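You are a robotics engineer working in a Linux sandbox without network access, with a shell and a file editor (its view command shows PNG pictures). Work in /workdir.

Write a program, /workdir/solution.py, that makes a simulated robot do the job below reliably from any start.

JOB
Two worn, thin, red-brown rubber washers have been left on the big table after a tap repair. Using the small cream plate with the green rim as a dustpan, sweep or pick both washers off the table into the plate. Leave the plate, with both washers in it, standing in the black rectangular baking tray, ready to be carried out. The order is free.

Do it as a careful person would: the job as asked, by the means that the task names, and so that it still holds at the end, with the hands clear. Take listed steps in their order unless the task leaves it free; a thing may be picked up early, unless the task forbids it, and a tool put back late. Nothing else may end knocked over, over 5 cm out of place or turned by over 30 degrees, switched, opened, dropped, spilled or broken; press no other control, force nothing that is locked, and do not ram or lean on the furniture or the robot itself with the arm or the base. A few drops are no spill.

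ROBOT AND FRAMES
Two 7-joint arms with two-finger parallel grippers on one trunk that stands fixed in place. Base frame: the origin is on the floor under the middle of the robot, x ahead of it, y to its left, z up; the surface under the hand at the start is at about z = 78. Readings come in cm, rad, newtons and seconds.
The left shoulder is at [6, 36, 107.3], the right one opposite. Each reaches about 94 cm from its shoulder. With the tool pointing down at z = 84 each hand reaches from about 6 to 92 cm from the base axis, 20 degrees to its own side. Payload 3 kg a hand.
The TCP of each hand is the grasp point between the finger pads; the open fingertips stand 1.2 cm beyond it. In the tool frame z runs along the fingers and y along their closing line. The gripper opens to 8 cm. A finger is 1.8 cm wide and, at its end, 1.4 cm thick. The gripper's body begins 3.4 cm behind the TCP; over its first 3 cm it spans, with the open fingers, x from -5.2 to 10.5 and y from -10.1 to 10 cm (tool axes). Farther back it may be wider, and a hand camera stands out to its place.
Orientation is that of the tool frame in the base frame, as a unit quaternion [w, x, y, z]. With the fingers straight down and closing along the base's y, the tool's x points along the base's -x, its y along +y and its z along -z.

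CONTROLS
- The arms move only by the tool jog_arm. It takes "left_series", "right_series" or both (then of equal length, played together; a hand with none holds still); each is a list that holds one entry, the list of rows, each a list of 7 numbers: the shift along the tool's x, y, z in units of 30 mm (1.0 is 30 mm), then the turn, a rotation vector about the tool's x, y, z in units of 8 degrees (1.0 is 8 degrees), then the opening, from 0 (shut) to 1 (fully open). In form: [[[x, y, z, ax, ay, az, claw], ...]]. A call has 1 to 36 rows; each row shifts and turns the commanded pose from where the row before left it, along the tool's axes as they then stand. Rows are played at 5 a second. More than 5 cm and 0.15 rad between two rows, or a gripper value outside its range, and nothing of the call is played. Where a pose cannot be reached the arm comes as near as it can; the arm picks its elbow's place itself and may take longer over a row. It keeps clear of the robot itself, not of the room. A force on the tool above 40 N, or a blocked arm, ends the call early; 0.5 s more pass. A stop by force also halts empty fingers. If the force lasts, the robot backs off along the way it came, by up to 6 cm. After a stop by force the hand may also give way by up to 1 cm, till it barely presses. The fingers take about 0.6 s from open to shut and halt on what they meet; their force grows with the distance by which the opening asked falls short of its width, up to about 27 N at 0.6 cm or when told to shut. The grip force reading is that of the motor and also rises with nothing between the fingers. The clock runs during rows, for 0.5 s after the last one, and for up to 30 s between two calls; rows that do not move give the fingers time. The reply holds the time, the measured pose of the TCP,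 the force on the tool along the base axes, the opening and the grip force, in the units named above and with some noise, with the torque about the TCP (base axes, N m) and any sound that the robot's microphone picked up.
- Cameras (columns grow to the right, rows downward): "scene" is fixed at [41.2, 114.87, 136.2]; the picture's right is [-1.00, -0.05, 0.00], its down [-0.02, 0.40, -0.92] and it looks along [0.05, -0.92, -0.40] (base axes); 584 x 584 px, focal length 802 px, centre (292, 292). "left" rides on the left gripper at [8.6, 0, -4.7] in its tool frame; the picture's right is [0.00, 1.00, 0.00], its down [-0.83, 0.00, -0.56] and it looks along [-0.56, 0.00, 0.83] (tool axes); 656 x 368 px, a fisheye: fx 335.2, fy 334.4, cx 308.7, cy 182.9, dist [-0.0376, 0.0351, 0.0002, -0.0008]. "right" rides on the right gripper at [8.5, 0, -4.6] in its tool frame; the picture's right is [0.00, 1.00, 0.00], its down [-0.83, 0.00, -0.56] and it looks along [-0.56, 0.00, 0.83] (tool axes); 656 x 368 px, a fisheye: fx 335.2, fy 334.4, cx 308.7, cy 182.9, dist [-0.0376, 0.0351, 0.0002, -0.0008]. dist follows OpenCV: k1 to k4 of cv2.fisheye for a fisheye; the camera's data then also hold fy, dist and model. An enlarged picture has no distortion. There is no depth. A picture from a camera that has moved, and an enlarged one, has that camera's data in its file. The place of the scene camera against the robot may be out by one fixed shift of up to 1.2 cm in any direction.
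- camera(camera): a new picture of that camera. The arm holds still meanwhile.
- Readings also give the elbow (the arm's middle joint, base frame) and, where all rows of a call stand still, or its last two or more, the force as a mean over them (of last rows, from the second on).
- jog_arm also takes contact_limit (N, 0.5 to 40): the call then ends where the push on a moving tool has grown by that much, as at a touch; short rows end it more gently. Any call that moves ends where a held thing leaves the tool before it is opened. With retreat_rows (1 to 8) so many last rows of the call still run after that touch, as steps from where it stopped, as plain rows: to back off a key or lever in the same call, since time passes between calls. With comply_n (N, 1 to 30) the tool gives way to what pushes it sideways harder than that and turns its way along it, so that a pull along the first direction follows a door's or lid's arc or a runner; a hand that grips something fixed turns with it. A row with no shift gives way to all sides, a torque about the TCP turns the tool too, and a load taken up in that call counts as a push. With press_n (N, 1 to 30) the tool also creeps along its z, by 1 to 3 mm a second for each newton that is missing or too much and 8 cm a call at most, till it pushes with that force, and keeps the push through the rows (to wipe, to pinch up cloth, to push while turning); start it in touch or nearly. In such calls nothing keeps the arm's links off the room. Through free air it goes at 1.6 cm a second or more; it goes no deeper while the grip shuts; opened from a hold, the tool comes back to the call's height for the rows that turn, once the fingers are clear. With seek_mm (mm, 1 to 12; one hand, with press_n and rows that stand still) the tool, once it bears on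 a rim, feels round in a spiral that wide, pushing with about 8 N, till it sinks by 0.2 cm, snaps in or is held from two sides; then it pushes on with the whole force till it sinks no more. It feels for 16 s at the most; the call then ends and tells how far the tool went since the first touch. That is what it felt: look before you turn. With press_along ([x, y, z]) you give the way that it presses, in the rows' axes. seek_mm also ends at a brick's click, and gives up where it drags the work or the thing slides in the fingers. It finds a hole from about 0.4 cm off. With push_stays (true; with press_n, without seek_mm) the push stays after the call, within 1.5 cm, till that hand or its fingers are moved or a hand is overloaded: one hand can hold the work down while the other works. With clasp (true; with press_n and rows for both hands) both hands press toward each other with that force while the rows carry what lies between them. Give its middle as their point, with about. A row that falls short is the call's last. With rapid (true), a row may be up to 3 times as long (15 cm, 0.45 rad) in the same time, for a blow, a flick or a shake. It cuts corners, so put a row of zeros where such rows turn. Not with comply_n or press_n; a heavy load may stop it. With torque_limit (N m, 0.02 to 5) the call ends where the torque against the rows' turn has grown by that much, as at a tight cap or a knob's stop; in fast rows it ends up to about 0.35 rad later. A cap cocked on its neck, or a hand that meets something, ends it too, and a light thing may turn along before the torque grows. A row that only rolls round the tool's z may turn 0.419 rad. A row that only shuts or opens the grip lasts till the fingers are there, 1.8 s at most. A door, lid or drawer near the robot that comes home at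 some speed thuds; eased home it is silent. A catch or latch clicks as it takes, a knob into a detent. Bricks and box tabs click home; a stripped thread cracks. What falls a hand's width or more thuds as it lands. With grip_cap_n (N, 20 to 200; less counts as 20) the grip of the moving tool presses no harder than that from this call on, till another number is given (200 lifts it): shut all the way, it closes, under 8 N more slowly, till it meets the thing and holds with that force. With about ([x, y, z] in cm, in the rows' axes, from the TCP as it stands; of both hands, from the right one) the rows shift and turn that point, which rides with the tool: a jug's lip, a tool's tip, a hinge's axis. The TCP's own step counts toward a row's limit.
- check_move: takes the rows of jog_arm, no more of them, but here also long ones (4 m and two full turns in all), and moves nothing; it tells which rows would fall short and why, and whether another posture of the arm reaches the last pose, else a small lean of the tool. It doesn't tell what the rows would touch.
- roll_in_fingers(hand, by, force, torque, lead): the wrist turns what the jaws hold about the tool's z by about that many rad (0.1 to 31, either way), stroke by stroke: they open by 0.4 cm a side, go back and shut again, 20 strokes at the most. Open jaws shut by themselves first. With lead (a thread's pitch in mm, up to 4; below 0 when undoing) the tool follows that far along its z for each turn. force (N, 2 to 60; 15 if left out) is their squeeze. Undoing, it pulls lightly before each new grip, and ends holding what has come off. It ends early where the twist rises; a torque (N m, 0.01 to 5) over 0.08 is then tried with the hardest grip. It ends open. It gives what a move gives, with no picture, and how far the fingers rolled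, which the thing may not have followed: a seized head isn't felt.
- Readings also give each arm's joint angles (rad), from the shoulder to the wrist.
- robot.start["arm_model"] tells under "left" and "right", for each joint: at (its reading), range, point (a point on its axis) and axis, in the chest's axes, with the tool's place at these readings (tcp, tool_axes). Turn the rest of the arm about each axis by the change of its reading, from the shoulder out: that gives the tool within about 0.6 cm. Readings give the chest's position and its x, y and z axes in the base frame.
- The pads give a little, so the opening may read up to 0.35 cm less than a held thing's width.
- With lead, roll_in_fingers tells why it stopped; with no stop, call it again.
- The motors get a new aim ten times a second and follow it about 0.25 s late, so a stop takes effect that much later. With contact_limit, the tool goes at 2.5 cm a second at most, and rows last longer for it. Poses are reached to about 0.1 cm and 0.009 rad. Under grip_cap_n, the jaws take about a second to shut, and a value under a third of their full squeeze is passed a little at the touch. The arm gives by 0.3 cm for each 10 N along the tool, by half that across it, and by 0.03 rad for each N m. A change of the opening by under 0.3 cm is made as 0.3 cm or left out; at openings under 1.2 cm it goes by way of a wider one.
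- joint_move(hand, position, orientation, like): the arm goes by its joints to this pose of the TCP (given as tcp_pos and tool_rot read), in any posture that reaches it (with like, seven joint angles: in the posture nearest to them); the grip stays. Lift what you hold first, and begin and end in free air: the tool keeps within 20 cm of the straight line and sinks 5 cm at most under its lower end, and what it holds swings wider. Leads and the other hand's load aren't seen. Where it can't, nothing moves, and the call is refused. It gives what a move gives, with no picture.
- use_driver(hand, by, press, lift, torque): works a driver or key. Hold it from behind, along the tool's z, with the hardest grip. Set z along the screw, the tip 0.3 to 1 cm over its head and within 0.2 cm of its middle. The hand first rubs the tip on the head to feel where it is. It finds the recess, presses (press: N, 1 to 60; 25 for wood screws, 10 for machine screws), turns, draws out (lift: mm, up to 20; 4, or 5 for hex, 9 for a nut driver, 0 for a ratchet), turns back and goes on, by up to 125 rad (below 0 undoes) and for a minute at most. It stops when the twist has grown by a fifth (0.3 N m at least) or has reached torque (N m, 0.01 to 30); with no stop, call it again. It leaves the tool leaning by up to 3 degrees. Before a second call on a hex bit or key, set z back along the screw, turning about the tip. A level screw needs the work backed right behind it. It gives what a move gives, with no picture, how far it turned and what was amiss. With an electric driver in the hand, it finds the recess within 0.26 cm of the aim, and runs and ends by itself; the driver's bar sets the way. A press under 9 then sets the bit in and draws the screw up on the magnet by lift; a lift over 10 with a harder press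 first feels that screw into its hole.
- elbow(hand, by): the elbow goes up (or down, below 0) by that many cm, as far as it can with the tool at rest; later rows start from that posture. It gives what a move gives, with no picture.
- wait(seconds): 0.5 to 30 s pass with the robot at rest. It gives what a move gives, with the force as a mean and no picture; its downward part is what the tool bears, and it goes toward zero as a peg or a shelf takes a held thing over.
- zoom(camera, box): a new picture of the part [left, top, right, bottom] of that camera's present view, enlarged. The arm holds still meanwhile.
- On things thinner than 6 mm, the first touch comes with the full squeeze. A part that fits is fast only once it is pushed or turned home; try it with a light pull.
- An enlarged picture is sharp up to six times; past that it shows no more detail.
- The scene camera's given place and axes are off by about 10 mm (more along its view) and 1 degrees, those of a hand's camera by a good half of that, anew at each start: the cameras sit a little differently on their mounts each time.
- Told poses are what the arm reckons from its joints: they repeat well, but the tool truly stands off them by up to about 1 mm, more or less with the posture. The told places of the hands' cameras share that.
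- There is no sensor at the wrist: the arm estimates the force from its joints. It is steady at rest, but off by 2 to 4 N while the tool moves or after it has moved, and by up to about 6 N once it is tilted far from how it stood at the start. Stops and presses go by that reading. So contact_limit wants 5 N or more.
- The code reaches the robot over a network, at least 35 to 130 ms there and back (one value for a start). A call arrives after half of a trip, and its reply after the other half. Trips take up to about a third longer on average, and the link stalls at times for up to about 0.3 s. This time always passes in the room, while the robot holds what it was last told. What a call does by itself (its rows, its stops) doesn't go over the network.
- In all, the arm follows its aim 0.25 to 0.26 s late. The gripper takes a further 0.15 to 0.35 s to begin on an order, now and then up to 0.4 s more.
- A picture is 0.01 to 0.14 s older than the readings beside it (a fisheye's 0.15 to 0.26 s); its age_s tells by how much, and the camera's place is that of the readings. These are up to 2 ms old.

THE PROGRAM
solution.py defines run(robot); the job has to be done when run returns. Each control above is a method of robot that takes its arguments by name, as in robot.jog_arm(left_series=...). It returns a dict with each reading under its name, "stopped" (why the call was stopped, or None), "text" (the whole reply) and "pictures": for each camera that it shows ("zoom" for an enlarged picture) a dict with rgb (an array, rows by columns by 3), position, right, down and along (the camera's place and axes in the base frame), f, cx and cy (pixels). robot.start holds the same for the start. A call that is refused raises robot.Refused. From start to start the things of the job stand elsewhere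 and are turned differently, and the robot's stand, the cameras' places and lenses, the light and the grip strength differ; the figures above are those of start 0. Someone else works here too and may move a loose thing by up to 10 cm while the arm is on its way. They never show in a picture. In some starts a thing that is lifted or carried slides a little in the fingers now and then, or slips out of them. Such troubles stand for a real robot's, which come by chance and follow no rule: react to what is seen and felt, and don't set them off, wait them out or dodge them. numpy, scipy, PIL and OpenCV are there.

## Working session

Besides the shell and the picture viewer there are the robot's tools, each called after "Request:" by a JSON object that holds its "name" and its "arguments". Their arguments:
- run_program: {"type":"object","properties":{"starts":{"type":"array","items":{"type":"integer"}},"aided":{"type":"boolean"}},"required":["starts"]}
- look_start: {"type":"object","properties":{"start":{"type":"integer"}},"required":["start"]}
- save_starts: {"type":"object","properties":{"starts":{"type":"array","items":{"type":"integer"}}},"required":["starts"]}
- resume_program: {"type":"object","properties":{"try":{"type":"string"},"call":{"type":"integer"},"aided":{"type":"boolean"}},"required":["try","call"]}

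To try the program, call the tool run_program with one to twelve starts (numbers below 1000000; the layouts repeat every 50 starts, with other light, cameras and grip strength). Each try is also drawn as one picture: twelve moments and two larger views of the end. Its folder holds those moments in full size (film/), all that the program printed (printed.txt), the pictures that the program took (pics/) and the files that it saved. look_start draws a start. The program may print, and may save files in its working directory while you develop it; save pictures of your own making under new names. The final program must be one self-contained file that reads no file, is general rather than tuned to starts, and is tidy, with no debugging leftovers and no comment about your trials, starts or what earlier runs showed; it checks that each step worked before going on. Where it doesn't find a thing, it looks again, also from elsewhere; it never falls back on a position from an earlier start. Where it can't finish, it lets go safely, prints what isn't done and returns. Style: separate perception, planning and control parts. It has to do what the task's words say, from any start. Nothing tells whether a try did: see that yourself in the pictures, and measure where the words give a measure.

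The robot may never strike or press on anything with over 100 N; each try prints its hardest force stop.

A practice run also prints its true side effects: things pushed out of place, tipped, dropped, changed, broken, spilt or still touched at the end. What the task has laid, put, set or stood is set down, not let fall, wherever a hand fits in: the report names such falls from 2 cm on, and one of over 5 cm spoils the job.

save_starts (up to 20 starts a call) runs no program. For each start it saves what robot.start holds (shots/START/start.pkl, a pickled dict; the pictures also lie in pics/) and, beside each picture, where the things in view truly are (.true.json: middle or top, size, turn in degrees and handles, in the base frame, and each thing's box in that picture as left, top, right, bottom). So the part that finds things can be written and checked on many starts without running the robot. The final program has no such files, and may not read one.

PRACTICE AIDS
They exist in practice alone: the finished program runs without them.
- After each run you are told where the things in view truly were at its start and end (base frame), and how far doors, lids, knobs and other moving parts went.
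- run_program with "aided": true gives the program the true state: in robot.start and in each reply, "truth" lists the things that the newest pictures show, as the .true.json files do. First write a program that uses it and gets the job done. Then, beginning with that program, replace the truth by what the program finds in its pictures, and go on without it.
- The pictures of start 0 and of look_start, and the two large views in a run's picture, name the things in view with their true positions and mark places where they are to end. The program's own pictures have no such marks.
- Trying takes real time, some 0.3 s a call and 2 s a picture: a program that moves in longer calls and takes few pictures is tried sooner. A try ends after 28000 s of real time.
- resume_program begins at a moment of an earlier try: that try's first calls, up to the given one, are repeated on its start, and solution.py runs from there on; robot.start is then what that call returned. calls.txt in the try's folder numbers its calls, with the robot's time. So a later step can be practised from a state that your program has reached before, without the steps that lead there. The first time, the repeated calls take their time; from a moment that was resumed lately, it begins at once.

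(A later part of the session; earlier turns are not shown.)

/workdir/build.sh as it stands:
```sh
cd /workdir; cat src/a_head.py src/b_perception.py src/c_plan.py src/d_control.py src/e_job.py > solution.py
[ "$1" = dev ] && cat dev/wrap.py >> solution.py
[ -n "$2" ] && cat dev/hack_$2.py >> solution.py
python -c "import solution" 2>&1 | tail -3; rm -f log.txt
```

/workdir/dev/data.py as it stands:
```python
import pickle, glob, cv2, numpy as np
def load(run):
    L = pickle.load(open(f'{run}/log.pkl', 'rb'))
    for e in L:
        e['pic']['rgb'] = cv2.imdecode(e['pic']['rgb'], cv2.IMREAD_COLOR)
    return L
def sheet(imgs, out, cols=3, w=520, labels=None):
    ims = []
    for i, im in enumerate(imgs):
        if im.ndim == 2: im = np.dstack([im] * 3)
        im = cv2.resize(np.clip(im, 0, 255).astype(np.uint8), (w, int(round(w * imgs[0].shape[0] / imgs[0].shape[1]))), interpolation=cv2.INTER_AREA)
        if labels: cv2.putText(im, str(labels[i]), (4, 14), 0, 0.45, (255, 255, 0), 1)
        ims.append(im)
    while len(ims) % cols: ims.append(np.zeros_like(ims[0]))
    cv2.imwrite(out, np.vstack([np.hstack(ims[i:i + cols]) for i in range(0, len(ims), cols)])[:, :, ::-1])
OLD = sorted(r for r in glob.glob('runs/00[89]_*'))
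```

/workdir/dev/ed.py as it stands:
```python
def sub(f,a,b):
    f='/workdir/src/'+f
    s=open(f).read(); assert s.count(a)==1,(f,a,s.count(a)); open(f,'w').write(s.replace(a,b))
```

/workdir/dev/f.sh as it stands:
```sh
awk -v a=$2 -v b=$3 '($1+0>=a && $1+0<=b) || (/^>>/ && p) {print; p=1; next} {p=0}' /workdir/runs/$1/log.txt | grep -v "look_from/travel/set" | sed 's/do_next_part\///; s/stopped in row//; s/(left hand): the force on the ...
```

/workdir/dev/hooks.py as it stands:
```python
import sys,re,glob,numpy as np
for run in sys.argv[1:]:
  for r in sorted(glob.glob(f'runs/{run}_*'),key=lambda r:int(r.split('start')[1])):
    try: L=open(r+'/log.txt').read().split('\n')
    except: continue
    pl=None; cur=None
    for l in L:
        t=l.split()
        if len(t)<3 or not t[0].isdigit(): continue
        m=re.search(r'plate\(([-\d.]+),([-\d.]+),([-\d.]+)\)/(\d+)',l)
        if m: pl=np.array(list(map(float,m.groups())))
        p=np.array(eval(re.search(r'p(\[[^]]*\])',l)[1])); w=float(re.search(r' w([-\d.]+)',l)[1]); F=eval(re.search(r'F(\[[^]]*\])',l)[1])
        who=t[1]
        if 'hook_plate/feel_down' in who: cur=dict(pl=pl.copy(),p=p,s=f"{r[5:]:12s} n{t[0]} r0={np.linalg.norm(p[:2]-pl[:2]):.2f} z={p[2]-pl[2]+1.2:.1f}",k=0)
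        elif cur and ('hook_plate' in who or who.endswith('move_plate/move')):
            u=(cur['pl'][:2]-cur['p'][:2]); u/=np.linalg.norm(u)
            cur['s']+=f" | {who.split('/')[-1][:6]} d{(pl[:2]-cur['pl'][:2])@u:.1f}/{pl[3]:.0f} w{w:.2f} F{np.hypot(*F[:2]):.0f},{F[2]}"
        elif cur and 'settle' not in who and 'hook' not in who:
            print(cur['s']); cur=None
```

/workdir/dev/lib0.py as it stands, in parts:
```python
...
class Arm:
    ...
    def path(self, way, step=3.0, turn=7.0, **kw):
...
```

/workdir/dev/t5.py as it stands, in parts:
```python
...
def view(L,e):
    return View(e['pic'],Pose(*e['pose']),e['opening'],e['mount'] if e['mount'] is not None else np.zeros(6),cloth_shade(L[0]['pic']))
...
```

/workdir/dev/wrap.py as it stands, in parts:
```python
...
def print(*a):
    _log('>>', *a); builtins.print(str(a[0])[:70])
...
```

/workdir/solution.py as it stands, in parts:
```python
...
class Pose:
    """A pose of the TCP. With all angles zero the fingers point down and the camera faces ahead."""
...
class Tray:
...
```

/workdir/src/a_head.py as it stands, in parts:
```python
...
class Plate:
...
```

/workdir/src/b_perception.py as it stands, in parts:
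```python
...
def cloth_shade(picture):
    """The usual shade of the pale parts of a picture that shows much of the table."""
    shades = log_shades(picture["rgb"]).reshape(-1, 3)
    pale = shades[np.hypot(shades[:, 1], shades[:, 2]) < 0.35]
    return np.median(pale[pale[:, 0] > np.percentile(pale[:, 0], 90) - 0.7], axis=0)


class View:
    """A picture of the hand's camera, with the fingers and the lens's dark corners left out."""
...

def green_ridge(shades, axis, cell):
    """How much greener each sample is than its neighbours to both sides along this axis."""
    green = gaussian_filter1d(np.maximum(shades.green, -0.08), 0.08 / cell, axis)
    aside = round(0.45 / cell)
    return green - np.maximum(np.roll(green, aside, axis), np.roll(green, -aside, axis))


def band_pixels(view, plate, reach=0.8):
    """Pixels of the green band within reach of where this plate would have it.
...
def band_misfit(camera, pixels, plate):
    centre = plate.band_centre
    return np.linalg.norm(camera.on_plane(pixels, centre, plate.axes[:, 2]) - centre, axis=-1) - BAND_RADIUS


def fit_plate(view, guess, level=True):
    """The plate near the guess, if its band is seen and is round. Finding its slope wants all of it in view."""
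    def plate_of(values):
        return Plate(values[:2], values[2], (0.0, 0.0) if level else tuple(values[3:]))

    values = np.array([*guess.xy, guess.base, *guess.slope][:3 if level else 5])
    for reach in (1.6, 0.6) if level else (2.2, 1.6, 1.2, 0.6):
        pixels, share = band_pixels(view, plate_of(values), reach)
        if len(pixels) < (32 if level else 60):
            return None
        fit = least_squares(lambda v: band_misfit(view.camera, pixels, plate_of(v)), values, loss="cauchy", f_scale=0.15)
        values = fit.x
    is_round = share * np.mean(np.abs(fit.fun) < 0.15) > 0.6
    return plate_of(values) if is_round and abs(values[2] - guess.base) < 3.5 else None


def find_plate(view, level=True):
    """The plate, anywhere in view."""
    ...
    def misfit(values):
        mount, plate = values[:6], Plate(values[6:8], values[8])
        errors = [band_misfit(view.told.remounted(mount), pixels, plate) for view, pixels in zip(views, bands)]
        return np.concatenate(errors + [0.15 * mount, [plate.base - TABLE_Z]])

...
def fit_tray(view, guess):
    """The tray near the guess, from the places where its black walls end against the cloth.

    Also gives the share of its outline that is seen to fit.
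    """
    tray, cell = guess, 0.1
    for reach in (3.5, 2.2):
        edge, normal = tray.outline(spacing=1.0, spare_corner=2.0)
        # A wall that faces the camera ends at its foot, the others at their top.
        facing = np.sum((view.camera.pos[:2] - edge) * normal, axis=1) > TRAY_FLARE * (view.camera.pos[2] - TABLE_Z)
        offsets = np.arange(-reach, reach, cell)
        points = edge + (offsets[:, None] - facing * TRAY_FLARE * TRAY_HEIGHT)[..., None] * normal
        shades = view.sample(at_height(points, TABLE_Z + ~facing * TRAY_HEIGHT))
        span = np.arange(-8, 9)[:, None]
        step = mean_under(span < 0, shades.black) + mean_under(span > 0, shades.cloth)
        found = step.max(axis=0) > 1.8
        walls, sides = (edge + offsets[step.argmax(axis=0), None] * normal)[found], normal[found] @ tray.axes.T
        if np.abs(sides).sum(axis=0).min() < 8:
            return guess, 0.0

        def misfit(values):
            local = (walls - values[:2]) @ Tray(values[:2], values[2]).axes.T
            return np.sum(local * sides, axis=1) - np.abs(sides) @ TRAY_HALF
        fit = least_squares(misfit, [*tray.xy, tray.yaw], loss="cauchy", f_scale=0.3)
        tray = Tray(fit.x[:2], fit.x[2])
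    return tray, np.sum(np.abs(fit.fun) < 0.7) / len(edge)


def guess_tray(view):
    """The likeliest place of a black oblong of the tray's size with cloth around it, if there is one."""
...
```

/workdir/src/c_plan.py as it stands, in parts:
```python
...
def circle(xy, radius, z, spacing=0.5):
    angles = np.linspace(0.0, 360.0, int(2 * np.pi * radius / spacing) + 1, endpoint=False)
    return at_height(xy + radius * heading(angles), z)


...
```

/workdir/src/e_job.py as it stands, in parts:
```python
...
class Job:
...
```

```bash
cd /workdir; cat > dev/t7.py <<'E'
exec(open('dev/t5.py').read().split('for run in')[0])
L=load('runs/020_start27'); ims=[]
for e in L:
    if e['n'] in (12,32):
        v=view(L,e); guess=Plate(np.array([45.8,-22.6]),78.)
        values=np.array([*guess.xy,78.])
        for reach in (1.6,0.6,0.6):
            pixels,share=band_pixels(v,Plate(values[:2],values[2]),reach)
            fit = least_squares(lambda q: band_misfit(v.camera, pixels, Plate(q[:2],q[2])), values, loss="cauchy", f_scale=0.15); values=fit.x
            print(e['n'],reach,len(pixels),round(share,2),values.round(2),np.mean(np.abs(fit.fun)<0.15).round(2))
        print(np.round(fit.fun*100).astype(int).tolist())
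        im=cv2.resize(e['pic']['rgb'],None,fx=3,fy=3,interpolation=cv2.INTER_CUBIC)
        for q in pixels: cv2.circle(im,tuple(np.int32(q*3+1)),2,(255,0,0),-1)
        ims.append(im[130:790,590:1340])
print(L[-1]['mount'])
cv2.imwrite('dev/t.png',np.hstack(ims)[:,:,::-1])
E
python dev/t7.py
```

```text
12 1.6 120 1.0 [ 43.84 -17.55 101.58] 1.0
12 0.6 0 0.0 [ 43.84 -17.55 101.58] nan
12 0.6 0 0.0 [ 43.84 -17.55 101.58] nan
[]
32 1.6 120 1.0 [ 45.72 -22.31  78.65] 1.0
32 0.6 120 1.0 [ 45.72 -22.31  78.65] 1.0
32 0.6 120 1.0 [ 45.72 -22.31  78.65] 1.0
[-3, 0, -8, -5, -3, -3, -3, 2, 7, 0, 0, -3, -3, -3, -3, -3, 2, 0, 0, 0, 0, 0, 2, 2, 2, 2, 0, 2, 5, 0, 0, 5, 2, 2, 5, 0, 2, 5, 3, 3, 5, 3, 3, 3, 0, 0, 0, 0, 0, 0, 0, -2, -2, -2, -2, 0, -2, -2, -2, -2, -7, -2, -5, -2, -2, -5, -5, -2, -2, -5, 0, -5, 0, 0, -2, 0, 0, 0, 0, 0, 0, 3, 3, 0, 0, 0, 0, 3, 5, 5, 5, 3, 3, 3, 8, 8, 5, 8, 3, 5, 5, 0, 5, 5, 0, -5, -2, -5, -5, 3, 3, -10, -5, -7, -2, -2, -5, -2, -2, -5]
[ 0.59157902  0.54796161  0.92202453  0.58931723  0.43797792 -0.42337683]
numpy/_core/fromnumeric.py:3860: RuntimeWarning: Mean of empty slice.
  return _methods._mean(a, axis=axis, dtype=dtype,
numpy/_core/_methods.py:144: RuntimeWarning: invalid value encountered in scalar divide
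  ret = ret.dtype.type(ret / rcount)
```

View /workdir/dev/t.png

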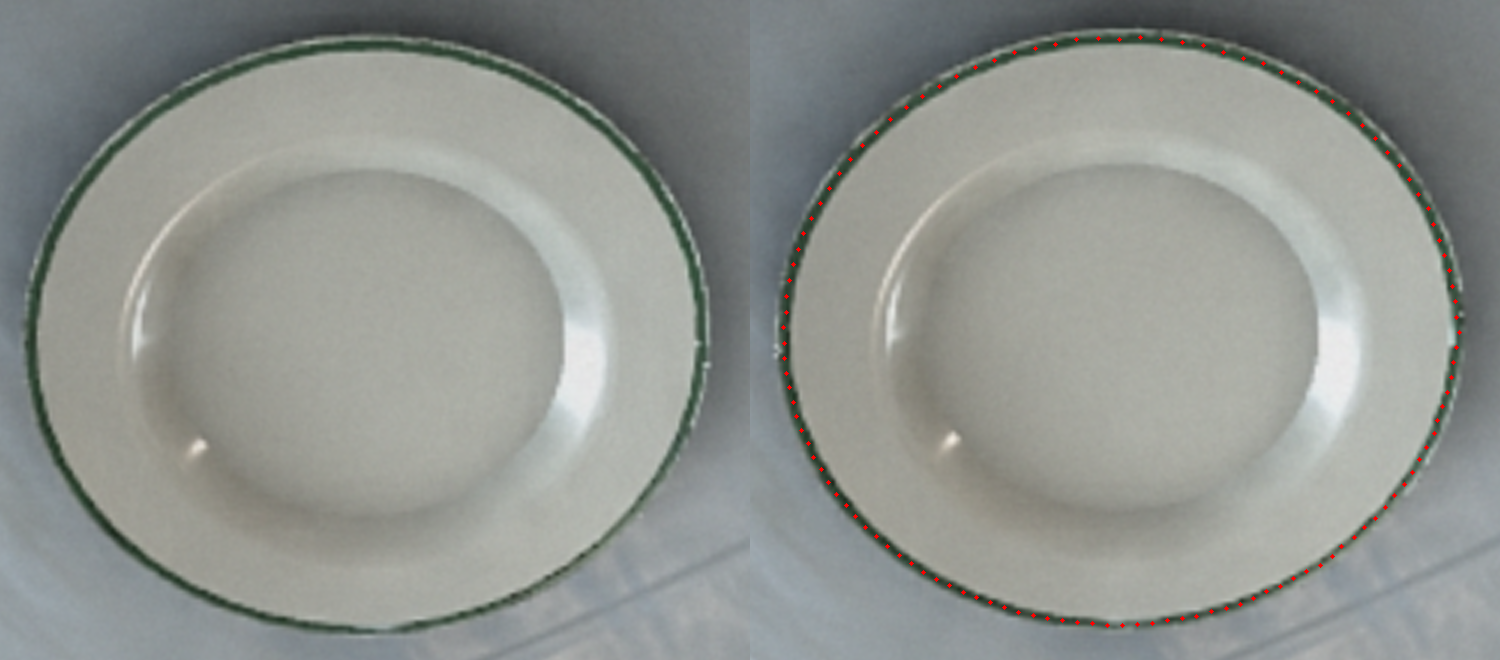

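```bash
cd /workdir; cp solution.py dev/old_sol.py; python - <<'E'
import sys; sys.path.insert(0,'dev')
from ed import sub
sub('b_perception.py','''def green_ridge(''','''def refine(misfit, start, steps, tolerance):
    """The values near the start that fit best, with misfits past the tolerance discounted; and those misfits."""
    fit = least_squares(lambda by: misfit(start + by * steps), np.zeros(len(start)), loss="cauchy", f_scale=tolerance)
    return start + fit.x * steps, np.abs(fit.fun)


def green_ridge(''')
sub('b_perception.py','''    values = np.array([*guess.xy, guess.base, *guess.slope][:3 if level else 5])
''','''    values, steps = np.array([[*guess.xy, guess.base, *guess.slope], [1.0, 1.0, 1.0, 0.1, 0.1]])[:, :3 if level else 5]
''')
sub('b_perception.py','''        fit = least_squares(lambda v: band_misfit(view.camera, pixels, plate_of(v)), values, loss="cauchy", f_scale=0.15)
        values = fit.x
    is_round = share * np.mean(np.abs(fit.fun) < 0.15) > 0.6
''','''        values, misfits = refine(lambda v: band_misfit(view.camera, pixels, plate_of(v)), values, steps, 0.15)
    is_round = share * np.mean(misfits < 0.15) > 0.6
''')
sub('b_perception.py','''        fit = least_squares(misfit, [*tray.xy, tray.yaw], loss="cauchy", f_scale=0.3)
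        tray = Tray(fit.x[:2], fit.x[2])
    return tray, np.sum(np.abs(fit.fun) < 0.7) / len(edge)
''','''        values, misfits = refine(misfit, np.append(tray.xy, tray.yaw), (1.0, 1.0, 4.0), 0.3)
        tray = Tray(values[:2], values[2])
    return tray, np.sum(misfits < 0.7) / len(edge)
''')
E
sh build.sh; cat > dev/t8.py <<'E'
import sys; sys.path.insert(0,'dev'); sys.path.insert(0,'.')
from data import *
import solution as N, old_sol as O
from multiprocessing import Pool
from collections import defaultdict
def one(r):
    L=load(r); out=[]; mount=L[-1]['mount']; cloth=N.cloth_shade(L[0]['pic']); rng=np.random.default_rng(1)
    for e in L:
        t=e['truth']['small plate'][0]; xy=np.array(t['centre'][:2]); d=rng.normal(0,0.4,2)
        for S in (O,N):
            v=S.View(e['pic'],S.Pose(*e['pose']),e['opening'],e['mount'] if e['mount'] is not None else np.zeros(6),cloth)
            tag=e['tag']
            if tag=='calibrate' or (tag=='<genexpr>' and e['mount'] is None): p=S.find_plate(v)
            elif tag in('fetch_washer','reach_for_plate'): p=S.fit_plate(v,S.Plate(xy+d,t['centre'][2]-1.2))
            elif tag=='inspect_plate': p=S.fit_plate(v,S.Plate(xy+d,78.),False) or S.find_plate(v,False)
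            elif tag=='tray_from_above':
                g=S.guess_tray(v); tr,sh=S.fit_tray(v,g) if g else (None,0)
                out.append((S is N,tag,r,e['n'],np.linalg.norm(tr.xy-e['truth']['baking tray'][0]['centre'][:2]) if sh>0.6 else None,sh)); continue
            else: continue
            out.append((S is N,tag,r,e['n'],None if p is None else np.linalg.norm(p.xy-xy),0 if p is None else abs(np.degrees(np.linalg.norm(p.slope))-t['tilt'])))
    return out
rs=sorted(r for a in sys.argv[1:] for r in glob.glob(f'runs/{a}*'))
R=sum(Pool(4).map(one,rs),[]); G=defaultdict(list)
for x in R: G[x[1],x[0]].append(x)
for k in sorted(G):
    E=[x[4] for x in G[k] if x[4] is not None]
    print(k,len(G[k]),'err med %.2f max %.2f'%(np.median(E),max(E)),'x %.2f..%.2f'%(min(x[5] for x in G[k]),max(x[5] for x in G[k])),'missed',[(x[2][5:],x[3]) for x in G[k] if x[4] is None])
E
nproc; time python dev/t8.py 017 019 020
```

```text
2
('<genexpr>', False) 30 err med 0.60 max 1.78 x 0.00..0.00 missed []
('<genexpr>', True) 30 err med 0.60 max 1.78 x 0.00..0.00 missed []
('calibrate', False) 87 err med 0.50 max 1.43 x 0.00..0.00 missed [('017_start10', 24), ('020_start27', 12), ('020_start27', 22)]
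('calibrate', True) 87 err med 0.50 max 1.43 x 0.00..0.00 missed [('017_start10', 24)]
('fetch_washer', False) 54 err med 0.13 max 0.29 x 0.00..0.00 missed [('020_start29', 45)]
('fetch_washer', True) 54 err med 0.13 max 0.29 x 0.00..0.00 missed [('020_start29', 45)]
('inspect_plate', False) 121 err med 0.09 max 0.28 x 0.02..57.64 missed []
('inspect_plate', True) 121 err med 0.09 max 0.22 x 0.02..0.85 missed []
('reach_for_plate', False) 29 err med 0.11 max 0.30 x 0.00..0.00 missed []
('reach_for_plate', True) 29 err med 0.11 max 0.30 x 0.00..0.00 missed []
('tray_from_above', False) 120 err med 0.22 max 0.70 x 0.42..1.00 missed [('020_start27', 187)]
('tray_from_above', True) 120 err med 0.22 max 0.70 x 0.42..1.00 missed [('020_start27', 187)]
real	1m0.360s
user	1m45.258s
sys	0m9.235s
```

```bash
cd /workdir; sh build.sh dev tray
```

```text
(no output)
```

Request:
{"name": "run_program", "arguments": {"starts": [60,71,73,74,58,66], "aided": true}}

```text
start 60: the program ran to its end; ended at 417 s after 246 calls; force stops 0; side effects: none; picture: runs/021_start60/film.png
truly, at the start (base frame, cm): tap washer middle [56.0, 12.2, 78.1], turned -90.0 degrees; small plate middle [57.1, -25.8, 79.2], turned 163.0 degrees; tap washer middle [45.0, -1.1, 78.1], turned -54.0 degrees; baking tray middle [63.5, 28.3, 79.2], turned 0.0 degrees; empty carboy middle [94.5, -12.0, 103.0], turned 148.0 degrees; disc player plug middle [45.5, 55.0, 81.2], turned 90.0 degrees; cork middle [67.9, 5.0, 79.2], turned 90.0 degrees; disc player cord middle [45.5, 67.5, 89.5]
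truly, at the end (base frame, cm): tap washer middle [66.3, 32.9, 79.0], turned 99.0 degrees; small plate middle [64.6, 34.5, 79.6], turned -65.0 degrees; tap washer middle [62.8, 35.4, 79.0], turned 100.0 degrees; baking tray middle [64.5, 33.9, 79.2], turned -1.0 degrees; disc player plug middle [45.5, 55.0, 81.2], turned 90.0 degrees; disc player cord middle [45.5, 67.5, 89.5]; wrapped sweet middle [88.9, 41.5, 80.8], turned -102.0 degrees; cork middle [67.9, 5.0, 79.2], turned 90.0 degrees; wrapped sweet middle [89.3, 37.7, 79.2], turned -77.0 degrees; wrapped sweet middle [90.6, 34.0, 80.8], turned -52.0 degrees; wrapped sweet middle [92.4, 38.1, 82.4], turned -98.0 degrees; wrapped sweet middle [92.5, 38.8, 80.8], turned -80.0 degrees; wrapped sweet middle [90.9, 44.8, 79.2], turned -127.0 degrees; wrapped sweet middle [92.4, 39.5, 79.2], turned -89.0 degrees; wrapped sweet middle [93.8, 32.0, 79.2], turned -28.0 degrees; speaker lead middle [45.0, 73.2, 117.0]
hack tray d=8.8 a=28
Setback: the tray seems to have moved.
Done: the plate stands in the tray with both washers in it.

start 71: the program ran to its end; ended at 373 s after 226 calls; force stops 0; side effects: none; picture: runs/021_start71/film.png
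truly, at the start (base frame, cm): tap washer middle [34.5, 39.5, 78.1], turned -87.0 degrees; small plate middle [49.5, 5.9, 79.2], turned -94.0 degrees; tap washer middle [31.3, 23.9, 78.1], turned -66.0 degrees; baking tray middle [43.5, 58.5, 79.2], turned 10.0 degrees; cork middle [52.9, 35.0, 79.2], turned 90.0 degrees; empty carboy middle [79.5, 18.0, 103.0], turned 148.0 degrees; wrapped sweet middle [75.6, 64.0, 80.8], turned -52.0 degrees; wrapped sweet middle [74.3, 67.6, 79.2], turned -77.0 degrees; wrapped sweet middle [73.9, 71.4, 80.8], turned -102.0 degrees; disc player plug middle [30.5, 85.0, 81.2], turned 90.0 degrees; wrapped sweet middle [77.4, 68.0, 82.4], turned -98.0 degrees; wrapped sweet middle [78.9, 61.9, 79.2], turned -28.0 degrees; wrapped sweet middle [77.5, 68.8, 80.8], turned -80.0 degrees; wrapped sweet middle [82.5, 60.7, 80.8], turned 2.0 degrees; wrapped sweet middle [75.9, 74.7, 79.2], turned -127.0 degrees
truly, at the end (base frame, cm): tap washer middle [39.8, 59.5, 79.0], turned -6.0 degrees; small plate middle [43.7, 58.3, 79.6], turned 29.0 degrees; tap washer middle [42.4, 61.7, 79.0], turned 48.0 degrees; baking tray middle [43.5, 58.5, 79.2], turned 10.0 degrees; cork middle [52.9, 35.0, 79.2], turned 90.0 degrees; disc player plug middle [30.5, 85.0, 81.2], turned 90.0 degrees; wrapped sweet middle [75.6, 64.0, 80.8], turned -52.0 degrees
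hack tray d=8.8 a=125
Setback: the tray seems to have moved.
Done: the plate stands in the tray with both washers in it.

start 73: the program ran to its end; ended at 412 s after 250 calls; force stops 0; side effects: none; picture: runs/021_start73/film.png
truly, at the start (base frame, cm): tap washer middle [37.6, 39.6, 78.1], turned 90.0 degrees; small plate middle [45.0, 5.4, 79.2], turned -61.0 degrees; tap washer middle [37.0, 31.8, 78.1], turned 176.0 degrees; baking tray middle [38.2, 59.8, 79.2], turned -17.0 degrees; empty carboy middle [79.5, 18.0, 103.0], turned 148.0 degrees; cork middle [52.9, 35.0, 79.2], turned 90.0 degrees
truly, at the end (base frame, cm): tap washer middle [40.0, 57.1, 79.0], turned 72.0 degrees; small plate middle [37.5, 59.3, 79.6], turned -35.0 degrees; tap washer middle [36.1, 56.8, 79.0], turned -122.0 degrees; baking tray middle [38.2, 59.8, 79.2], turned -17.0 degrees; disc player plug middle [30.5, 85.0, 81.2], turned 90.0 degrees; cork middle [52.9, 35.0, 79.2], turned 90.0 degrees; disc player cord middle [30.5, 97.4, 89.5]
hack tray d=7.0 a=206
Setback: the tray seems to have moved.
Done: the plate stands in the tray with both washers in it.

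start 74: the program ran to its end; ended at 344 s after 214 calls; force stops 0; side effects: none; picture: runs/021_start74/film.png
truly, at the start (base frame, cm): tap washer middle [36.9, 42.4, 78.1], turned 2.0 degrees; small plate middle [32.8, 20.9, 79.2], turned 112.0 degrees; tap washer middle [47.0, 33.5, 78.1], turned -175.0 degrees; baking tray middle [53.5, 62.1, 79.2], turned -92.0 degrees; cork middle [52.9, 35.0, 79.2], turned 90.0 degrees; empty carboy middle [79.5, 18.0, 103.0], turned 148.0 degrees
truly, at the end (base frame, cm): tap washer middle [51.1, 57.3, 79.0], turned 22.0 degrees; small plate middle [52.8, 61.6, 79.6], turned 165.0 degrees; tap washer middle [54.5, 57.3, 79.0], turned -179.0 degrees; baking tray middle [53.5, 62.1, 79.2], turned -91.0 degrees; cork middle [52.9, 35.0, 79.2], turned 90.0 degrees; wrapped sweet middle [75.6, 64.0, 80.8], turned -52.0 degrees; wrapped sweet middle [73.9, 71.4, 80.8], turned -102.0 degrees; wrapped sweet middle [74.3, 67.6, 79.2], turned -77.0 degrees; disc player plug middle [30.5, 85.0, 81.2], turned 90.0 degrees; wrapped sweet middle [77.4, 68.0, 82.4], turned -98.0 degrees; wrapped sweet middle [77.5, 68.8, 80.8], turned -80.0 degrees; wrapped sweet middle [78.9, 61.9, 79.2], turned -28.0 degrees; wrapped sweet middle [77.4, 69.5, 79.2], turned -89.0 degrees; wrapped sweet middle [75.9, 74.7, 79.2], turned -127.0 degrees; wrapped sweet middle [82.5, 60.7, 80.8], turned 2.0 degrees; wrapped sweet middle [82.5, 69.5, 82.4], turned -84.0 degrees
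hack tray d=8.4 a=14
Setback: the tray seems to have moved.
Done: the plate stands in the tray with both washers in it.

start 58: the program ran to its end; ended at 365 s after 216 calls; force stops 0; side effects: none; picture: runs/021_start58/film.png
truly, at the start (base frame, cm): tap washer middle [61.7, -1.2, 78.1], turned 116.0 degrees; small plate middle [45.2, -30.9, 79.2], turned -139.0 degrees; tap washer middle [53.0, -20.2, 78.1], turned -37.0 degrees; baking tray middle [78.7, 9.4, 79.2], turned 121.0 degrees; empty carboy middle [72.4, -47.0, 103.0], turned 103.0 degrees; cork middle [65.7, -16.2, 79.2], turned 45.0 degrees; disc player plug middle [85.2, 35.0, 81.2], turned 45.0 degrees; disc player cord middle [94.0, 43.8, 89.5]; carboy cap middle [72.8, -48.8, 127.0], turned 45.0 degrees
truly, at the end (base frame, cm): tap washer middle [83.8, 9.5, 79.0], turned 87.0 degrees; small plate middle [79.6, 7.7, 79.6], turned -147.0 degrees; tap washer middle [84.1, 6.4, 79.0], turned 45.0 degrees; baking tray middle [78.7, 9.4, 79.2], turned 122.0 degrees; disc player plug middle [85.2, 35.0, 81.2], turned 45.0 degrees; cork middle [65.7, -16.2, 79.2], turned 45.0 degrees; disc player cord middle [94.0, 43.8, 89.5]; wrapped sweet middle [102.3, -11.8, 80.8], turned -97.0 degrees; wrapped sweet middle [106.3, -5.3, 80.8], turned -147.0 degrees; wrapped sweet middle [103.9, -8.3, 79.2], turned -122.0 degrees; wrapped sweet middle [106.4, -10.2, 82.4], turned -143.0 degrees
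hack tray d=8.5 a=12
Setback: the tray seems to have moved.
Done: the plate stands in the tray with both washers in it.

start 66: the program ran to its end; ended at 386 s after 232 calls; force stops 0; side effects: none; picture: runs/021_start66/film.png
truly, at the start (base frame, cm): tap washer middle [57.8, 7.7, 78.1], turned -36.0 degrees; small plate middle [36.6, -26.0, 79.2], turned -31.0 degrees; tap washer middle [45.3, 2.3, 78.1], turned 117.0 degrees; baking tray middle [71.4, 18.8, 79.2], turned -44.0 degrees; cork middle [65.7, -9.1, 79.2], turned 45.0 degrees; empty carboy middle [72.4, -40.0, 103.0], turned 103.0 degrees; glass stopper middle [86.0, -32.5, 84.7], turned 45.0 degrees; disc player plug middle [85.2, 42.1, 81.2], turned 45.0 degrees
truly, at the end (base frame, cm): tap washer middle [68.2, 15.5, 79.0], turned 97.0 degrees; small plate middle [71.4, 18.8, 79.6], turned -7.0 degrees; tap washer middle [71.4, 14.2, 79.0], turned 122.0 degrees; baking tray middle [71.4, 18.8, 79.2], turned -44.0 degrees; disc player plug middle [85.2, 42.1, 81.2], turned 45.0 degrees; cork middle [65.7, -9.1, 79.2], turned 45.0 degrees; disc player cord middle [94.0, 50.9, 89.5]
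hack tray d=9.9 a=100
Setback: the tray seems to have moved.
Done: the plate stands in the tray with both washers in it.
```

```bash
cd /workdir; python dev/brief.py 021; python dev/hooks.py 020 021 | cut -c1-150
```

```text
021_start58 hack tray d=8.5 a=12; SB:the tray seems to have moved.; Done: the plate stands in the tray with both was
021_start60 67:tray moved 5.7 in reach_for_washer; hack tray d=8.8 a=28; SB:the tray seems to have moved.; Done: the plate stands in the tray with both was
021_start66 hack tray d=9.9 a=100; SB:the tray seems to have moved.; Done: the plate stands in the tray with both was
021_start71 hack tray d=8.8 a=125; SB:the tray seems to have moved.; Done: the plate stands in the tray with both was
021_start73 !33:travel:| left hand out of reach, approa; hack tray d=7.0 a=206; SB:the tray seems to have moved.; Done: the plate stands in the tray with both was
021_start74 hack tray d=8.4 a=14; SB:the tray seems to have moved.; !199:carry_plate:| left hand out of reach, approa; Done: the plate stands in the tray with both was
020_start22  n109 r0=7.02 z=1.6 | move d0.0/0 w6.58 F9,2 | move_w d1.8/1 w3.44 F4,-1 | set_op d1.8/3 w2.63 F3,4 | move d1.8/20 w0.55 F2,-2
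020_start25  n107 r0=6.95 z=1.6 | move d0.4/0 w6.53 F5,4 | move_w d1.6/2 w3.54 F2,0 | set_op d1.9/4 w2.49 F2,8 | move d2.2/19 w0.55 F1,0
020_start26  n109 r0=7.00 z=1.6 | move d0.3/0 w6.56 F7,4 | move_w d1.6/2 w3.43 F2,-1 | set_op d1.9/5 w2.19 F1,9 | move d2.1/20 w0.46 F1,-4
020_start27  n129 r0=6.94 z=1.7 | move d0.0/0 w6.59 F4,5 | move_w d1.1/2 w3.46 F0,1 | set_op d1.4/4 w2.38 F1,7 | move d1.9/19 w0.49 F1,-2
020_start28  n112 r0=6.80 z=1.6 | move d0.1/0 w6.63 F9,9 | move_w d1.4/2 w3.50 F0,1 | set_op d1.7/4 w2.48 F2,8 | move d2.1/19 w0.51 F0,-1
020_start29  n146 r0=6.98 z=1.6 | move d0.1/0 w6.58 F8,5 | move_w d1.3/2 w3.46 F1,1 | set_op d1.7/4 w2.27 F1,10 | move d2.1/20 w0.45 F1,-4
021_start58  n107 r0=6.99 z=1.6 | move d0.0/0 w6.57 F6,4 | move_w d1.7/1 w3.39 F2,0 | set_op d1.7/3 w2.64 F1,5 | move d2.0/20 w0.57 F1,-2
021_start58  n156 r0=7.21 z=1.6 | move d0.2/0 w6.57 F4,4 | move_w d1.8/1 w3.42 F0,-2 | set_op d1.9/3 w2.52 F2,4 | move d1.9/20 w0.48 F1,-2
021_start60  n107 r0=7.08 z=1.6 | move d0.0/0 w6.58 F10,5 | move_w d1.1/2 w3.52 F2,0 | set_op d1.6/5 w2.16 F4,7 | move d1.9/19 w0.46 F3,0
021_start60  n177 r0=7.21 z=1.7 | move d0.0/0 w6.55 F6,4 | move_w d1.5/1 w3.43 F3,1 | set_op d1.7/5 w2.25 F0,8 | move d1.9/20 w0.46 F3,-1
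021_start66  n108 r0=7.02 z=1.6 | move d0.1/0 w6.58 F7,6 | move_w d1.2/2 w3.59 F1,2 | set_op d1.5/5 w2.44 F1,11 | move d2.1/19 w0.55 F0,0
021_start66  n166 r0=7.05 z=1.6 | move d0.0/0 w6.58 F6,4 | move_w d1.2/2 w3.50 F2,0 | set_op d1.6/4 w2.35 F0,7 | move d2.0/20 w0.51 F2,-2
021_start71  n111 r0=6.84 z=1.6 | move d0.0/0 w6.53 F7,6 | move_w d1.2/2 w3.43 F2,-2 | set_op d1.6/4 w2.18 F1,10 | move d1.9/20 w0.48 F1,-1
021_start71  n163 r0=7.24 z=1.6 | move d0.1/0 w6.55 F6,7 | move_w d1.2/2 w3.48 F0,1 | set_op d1.6/5 w2.16 F2,11 | move d2.0/20 w0.48 F2,0
021_start73  n108 r0=7.00 z=1.6 | move d0.2/0 w6.51 F5,5 | move_w d1.2/2 w3.54 F1,2 | set_op d1.5/5 w2.19 F3,13 | move d2.1/20 w0.48 F2,-1
021_start73  n184 r0=7.19 z=1.6 | move d0.1/0 w6.56 F7,4 | move_w d1.3/2 w3.57 F1,2 | set_op d1.5/4 w2.45 F3,10 | move d2.1/19 w0.56 F1,2
021_start74  n108 r0=6.94 z=1.6 | move d0.1/0 w6.58 F4,6 | move_w d1.3/2 w3.52 F0,1 | set_op d1.7/3 w2.45 F1,10 | move d2.1/20 w0.55 F1,-3
021_start74  n154 r0=6.89 z=1.6 | move d0.3/0 w6.55 F3,1 | move_w d1.7/2 w3.43 F1,-1 | set_op d1.8/3 w2.50 F3,8 | move d2.2/20 w0.56 F0,-3
```

```bash
cd /workdir; sh dev/f.sh 021_start73 29 46 260; sh dev/f.sh 021_start74 196 210 280 | sed 's/washer([^ ]*//g'
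```

```text
29 reach_for_washer/travel/move t54 p[37.5, 39.8, 91.3] w4.2 F[0, 0, 0] q[3.0, -0.1, 0.6, -0.8]  
31 LOOK t54 p[37.5, 39.8, 91.3] w4.2 F[0, 0, 0] q[3.0, -0.1, 0.6, -0.8]  
32 reach_for_washer/travel/move t57 p[37.7, 39.6, 82.4] w4.2 F[0, 0, 1] q[3.0, -0.0, 0.2, -0.5]  
33 reach_for_washer/travel/bend_wrist t60 p[37.7, 39.6, 82.5] w4.2 F[1, 0, 0] q[2.9, 1.1, 0.5, -1.3]  !!  | left hand out of reach, approached as far as the arm can: row 1
35 LOOK t61 p[37.7, 39.6, 82.5] w4.2 F[1, 0, 0] q[2.9, 1.1, 0.5, -1.3]  
36 fetch_washer/move t62 p[37.8, 39.5, 82.5] w4.2 F[1, 1, 0] q[2.9, 1.1, 0.5, -1.3]  
38 fetch_washer/feel_down t65 p[37.8, 39.5, 80.0] w4.2 F[1, 0, 0] q[2.8, 1.3, 0.4, -1.4]  
40 fetch_washer/feel_down t69 p[37.8, 39.5, 79.2] w4.2 F[1, 1, 1] q[2.8, 1.3, 0.4, -1.4]  !!  10 
41 fetch_washer/set_opening t70 p[37.7, 39.5, 79.2] w2.24 F[1, 1, 1] q[2.8, 1.3, 0.4, -1.4] washer(37.6,39.6,78.2)/1 washer(37.0,31.8,78.1)/0 
43 fetch_washer/move t73 p[37.7, 39.6, 82.8] w2.24 F[1, 0, 0] q[2.9, 1.1, 0.5, -1.3] washer(37.6,39.6,81.7)/1 washer(37.0,31.8,78.1)/0 
44 fetch_washer/move t81 p[46.6, 4.0, 82.8] w2.24 F[0, 1, 0] q[2.3, 0.9, 0.7, -1.2] washer(46.5,4.1,81.8)/1 washer(37.0,31.8,78.1)/0 
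46 LOOK t82 p[46.6, 4.0, 82.8] w2.24 F[0, 1, 0] q[2.3, 0.9, 0.7, -1.2]  
196 carry_plate/feel_way t314 p[52.6, 64.1, 86.6] w0.55 F[0, 0, -4] q[1.8, 1.1, 1.7, -1.5] plate(50.8,58.2,84.3)/21   
197 keep/picture/settle t315 p[52.6, 64.1, 86.6] w0.56 F[0, 0, -4] q[1.8, 1.1, 1.7, -1.5]   
198 LOOK t315 p[52.6, 64.1, 86.6] w0.56 F[0, 0, -4] q[1.8, 1.1, 1.7, -1.5]  
199 carry_plate/feel_way t317 p[54.2, 66.9, 86.6] w0.56 F[0, 0, -6] q[1.6, 1.5, 2.1, -1.6] plate(52.8,60.8,84.3)/21   !!  | left hand out of reach, approached as far as the arm can: row 3 (row 3: joint 1 at its end (1 is at the sh
200 keep/picture/settle t318 p[54.2, 67.0, 86.6] w0.56 F[0, 0, -6] q[1.6, 1.5, 2.1, -1.6] plate(52.8,60.9,84.3)/21   
201 LOOK t318 p[54.2, 67.0, 86.6] w0.56 F[0, 0, -6] q[1.6, 1.5, 2.1, -1.6]  
202 put_plate_down/move t321 p[54.2, 67.5, 82.9] w0.66 F[2, 0, 2] q[1.7, 1.5, 1.9, -1.6] plate(52.8,61.3,81.1)/17   
203 put_plate_down/move_while_opening t328 p[54.4, 68.6, 80.3] w6.54 F[-1, -1, -1] q[1.9, 1.5, 1.5, -1.6] plate(52.8,61.6,79.6)/0   
205 put_plate_down/move t332 p[54.4, 68.6, 84.3] w6.54 F[0, -2, -2] q[1.9, 1.5, 1.5, -1.6]  
206 look_from/travel/move t335 p[54.4, 68.5, 93.0] w6.54 F[0, 0, -3] q[1.9, 1.4, 1.6, -1.5]  
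209 look_from/travel/move t340 p[41.3, 55.4, 114.0] w8.0 F[1, -2, -1] q[2.3, 1.0, 1.9, -0.9]  
```

```bash
cd /workdir; grep -v "^>>" runs/021_start74/log.txt | grep -v "LOOK\|picture\|set_opening\|feel_down" | sed 's/do_next_part\///; s/move_plate\///; s/look_from\/travel\/move/look/; s/ w[0-9.]* F\[[^]]*\]//; s/\(plate\|washer\|tray\|cork\|carboy\)([^ ]*//g; s/ t[0-9]* / /' | cut -c1-100 | awk 'NR%1==0' | head -90
```

```text
1 move p[38.3, 46.6, 107.8] q[2.7, -0.0, 1.1, -0.3]       
2 look p[50.0, 8.0, 119.9] q[1.6, 0.1, 1.8, 0.5]  
5 look p[22.9, 20.5, 102.0] q[3.0, 0.5, 1.3, 0.5]  
8 look p[27.6, 25.2, 99.0] q[3.0, 0.7, 1.3, -1.0]  
11 look p[30.3, 27.7, 98.0] q[3.0, 0.6, 1.1, -2.0]  
14 look p[50.1, 8.0, 120.0] q[1.6, 0.6, 2.0, 0.1]  
17 look p[42.0, 40.0, 120.0] q[2.1, 0.3, 1.8, -0.5]  
20 look p[41.0, 56.1, 114.0] q[2.4, 0.4, 1.3, -0.4]  
23 look p[26.6, 24.5, 102.0] q[3.0, 0.8, 1.5, -0.7]  
28 reach_for_washer/travel/move p[46.8, 33.7, 93.1] q[2.6, 0.9, 0.9, -1.0]  
29 reach_for_washer/travel/move p[46.8, 33.7, 91.4] q[2.6, 0.9, 0.9, -1.0]  
32 reach_for_washer/travel/move p[47.0, 33.5, 82.5] q[2.6, 1.1, 0.7, -0.9]  
35 fetch_washer/move p[47.0, 33.5, 82.5] q[2.6, 1.1, 0.7, -0.9]  
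42 fetch_washer/move p[47.0, 33.5, 82.7] q[2.6, 1.1, 0.7, -0.9]   
43 fetch_washer/move p[32.8, 18.9, 82.7] q[2.9, 1.1, 0.4, -1.3]   
52 look p[32.8, 18.9, 93.0] q[2.9, 0.9, 0.9, -1.1]  
55 look p[41.0, 55.5, 114.0] q[2.4, 0.4, 1.3, -0.4]  
58 look p[26.4, 24.5, 102.0] q[3.0, 0.8, 1.5, -0.7]  
63 reach_for_washer/travel/move p[36.5, 42.6, 93.1] q[2.9, 0.8, 0.9, -0.9]  
64 reach_for_washer/travel/move p[36.5, 42.6, 91.3] q[2.9, 0.8, 0.8, -0.9]  
67 reach_for_washer/travel/move p[36.8, 42.3, 82.5] q[2.9, 0.8, 0.3, -0.7]  
68 reach_for_washer/travel/bend_wrist p[36.9, 42.3, 82.5] q[2.9, 1.3, 0.7, -1.1]  
71 fetch_washer/move p[36.9, 42.4, 82.5] q[2.9, 1.3, 0.7, -1.1]  
78 fetch_washer/move p[36.9, 42.4, 82.7] q[2.9, 1.3, 0.6, -1.0]   
79 fetch_washer/move p[30.5, 21.6, 82.8] q[3.0, 1.3, 0.7, -0.9]   
88 look p[30.5, 21.6, 93.1] q[3.0, 1.0, 1.1, -0.7]  
91 look p[41.1, 55.5, 114.0] q[2.4, 0.4, 1.3, -0.3]  
94 look p[26.6, 24.4, 102.1] q[3.0, 0.8, 1.5, -0.7]  
97 reach_for_plate/<genexpr>/can_follow p[26.6, 24.4, 102.1] q[3.0, 0.8, 1.5, -0.7]  !!  | every row
100 reach_for_plate/travel/move p[37.3, 26.2, 93.1] q[2.8, 0.9, 1.0, -1.1]  
101 reach_for_plate/travel/move p[37.3, 26.2, 83.0] q[2.8, 1.1, 0.6, -1.2]  
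104 hook_plate/move p[37.3, 26.1, 82.8] q[2.8, 1.1, 0.6, -1.2]  
109 hook_plate/move p[36.6, 25.0, 79.5] q[2.8, 1.3, 0.5, -1.3]    
110 hook_plate/move_while_opening p[36.5, 24.8, 79.8] q[2.8, 1.2, 0.5, -1.3]    
113 move p[35.7, 23.9, 83.1] q[2.7, 1.0, 1.0, -1.3]    
114 carry_plate/feel_way p[35.7, 23.9, 86.7] q[2.7, 0.9, 1.0, -1.2]    
117 carry_plate/feel_way p[36.8, 27.7, 86.7] q[2.7, 0.8, 1.0, -1.2]    
120 carry_plate/feel_way p[38.0, 31.4, 86.7] q[2.7, 0.7, 1.0, -1.2]    
123 carry_plate/feel_way p[39.3, 35.1, 86.6] q[2.7, 0.5, 0.9, -1.1]    
126 carry_plate/feel_way p[40.7, 38.8, 86.6] q[2.6, 0.3, 0.9, -1.0]    
129 carry_plate/feel_way p[35.6, 23.9, 86.7] q[2.7, 0.9, 1.0, -1.2]    
130 put_plate_down/move p[36.0, 24.2, 82.4] q[2.7, 1.0, 0.9, -1.3]    
131 put_plate_down/move_while_opening p[36.6, 25.2, 79.8] q[2.8, 1.2, 0.5, -1.3]    
133 put_plate_down/move p[36.7, 25.2, 83.9] q[2.9, 1.0, 0.6, -1.1]  
134 recover/move p[36.7, 25.2, 93.0] q[2.8, 0.9, 1.0, -1.0]  
137 look p[49.1, 58.1, 113.7] q[2.1, 0.4, 1.3, -0.3]  
140 look p[26.3, 23.6, 101.9] q[3.0, 0.8, 1.6, -0.7]  
143 reach_for_plate/<genexpr>/can_follow p[26.3, 23.6, 101.9] q[3.0, 0.8, 1.6, -0.7]  !!  | every ro
146 reach_for_plate/travel/move p[38.2, 22.9, 92.9] q[2.8, 0.9, 1.0, -1.4]  
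147 reach_for_plate/travel/move p[38.2, 22.9, 82.7] q[2.8, 1.1, 0.7, -1.5]  
150 hook_plate/move p[38.0, 22.8, 82.7] q[2.8, 1.1, 0.7, -1.5]  
155 hook_plate/move p[36.8, 22.1, 79.6] q[2.7, 1.3, 0.6, -1.6]    
156 hook_plate/move_while_opening p[36.6, 22.0, 79.8] q[2.7, 1.3, 0.7, -1.6]    
159 move p[35.4, 21.4, 83.1] q[2.6, 0.9, 1.2, -1.5]    
160 carry_plate/feel_way p[35.5, 21.4, 86.7] q[2.6, 0.8, 1.2, -1.4]    
163 carry_plate/feel_way p[36.6, 25.3, 86.7] q[2.6, 0.8, 1.2, -1.5]    
166 carry_plate/feel_way p[37.8, 29.1, 86.6] q[2.6, 0.8, 1.2, -1.5]    
169 carry_plate/feel_way p[38.9, 32.9, 86.6] q[2.6, 0.8, 1.2, -1.5]    
172 carry_plate/feel_way p[40.1, 36.7, 86.7] q[2.5, 0.8, 1.2, -1.6]    
175 carry_plate/feel_way p[41.4, 40.3, 86.7] q[2.5, 0.8, 1.3, -1.6]    
178 carry_plate/feel_way p[42.8, 43.9, 86.6] q[2.4, 0.8, 1.3, -1.6]    
181 carry_plate/feel_way p[44.3, 47.5, 86.6] q[2.3, 0.8, 1.4, -1.6]    
184 carry_plate/feel_way p[45.8, 51.0, 86.6] q[2.2, 0.8, 1.4, -1.6]    
187 carry_plate/feel_way p[47.4, 54.4, 86.6] q[2.1, 0.9, 1.5, -1.6]    
190 carry_plate/feel_way p[49.0, 57.6, 86.6] q[2.0, 0.9, 1.5, -1.6]    
193 carry_plate/feel_way p[50.8, 60.9, 86.6] q[1.9, 1.0, 1.6, -1.6]    
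196 carry_plate/feel_way p[52.6, 64.1, 86.6] q[1.8, 1.1, 1.7, -1.5]    
199 carry_plate/feel_way p[54.2, 66.9, 86.6] q[1.6, 1.5, 2.1, -1.6]    !!  | left hand out of reach,
202 put_plate_down/move p[54.2, 67.5, 82.9] q[1.7, 1.5, 1.9, -1.6]    
203 put_plate_down/move_while_opening p[54.4, 68.6, 80.3] q[1.9, 1.5, 1.5, -1.6]    
205 put_plate_down/move p[54.4, 68.6, 84.3] q[1.9, 1.5, 1.5, -1.6]  
206 look p[54.4, 68.5, 93.0] q[1.9, 1.4, 1.6, -1.5]  
209 look p[41.3, 55.4, 114.0] q[2.3, 1.0, 1.9, -0.9]  
212 look p[46.8, 58.3, 102.0] q[2.3, 1.2, 1.7, -0.9]  
```

View /workdir/runs/021_start74/film.png

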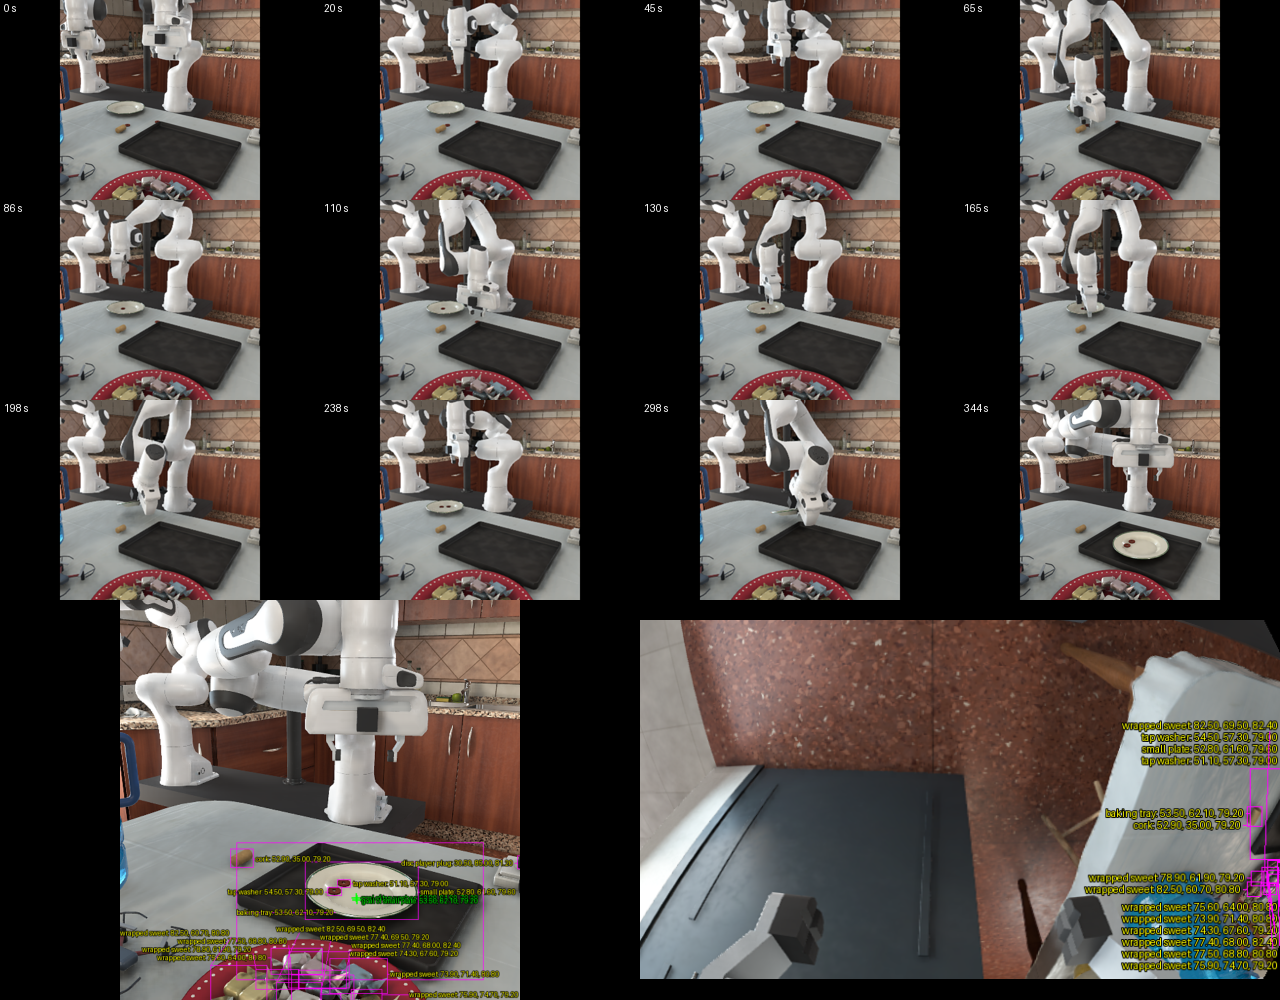

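```bash
cd /workdir; cat > dev/hack_lean.py <<'E'

# ---- hack: only leaning poses for the washers
_reach = reaching_poses
_k = dict(n=0)
def reaching_poses(spot, leans):
    want = leans[_k['n'] % len(leans)]
    return [p for p in _reach(spot, leans) if p.lean == want]
_lay = Job.lay_washer_down
def _lay2(self, pose):
    _lay(self, pose); _k['n'] += 1
Job.lay_washer_down = _lay2
E
sh build.sh dev lean
```

```text
(no output)
```

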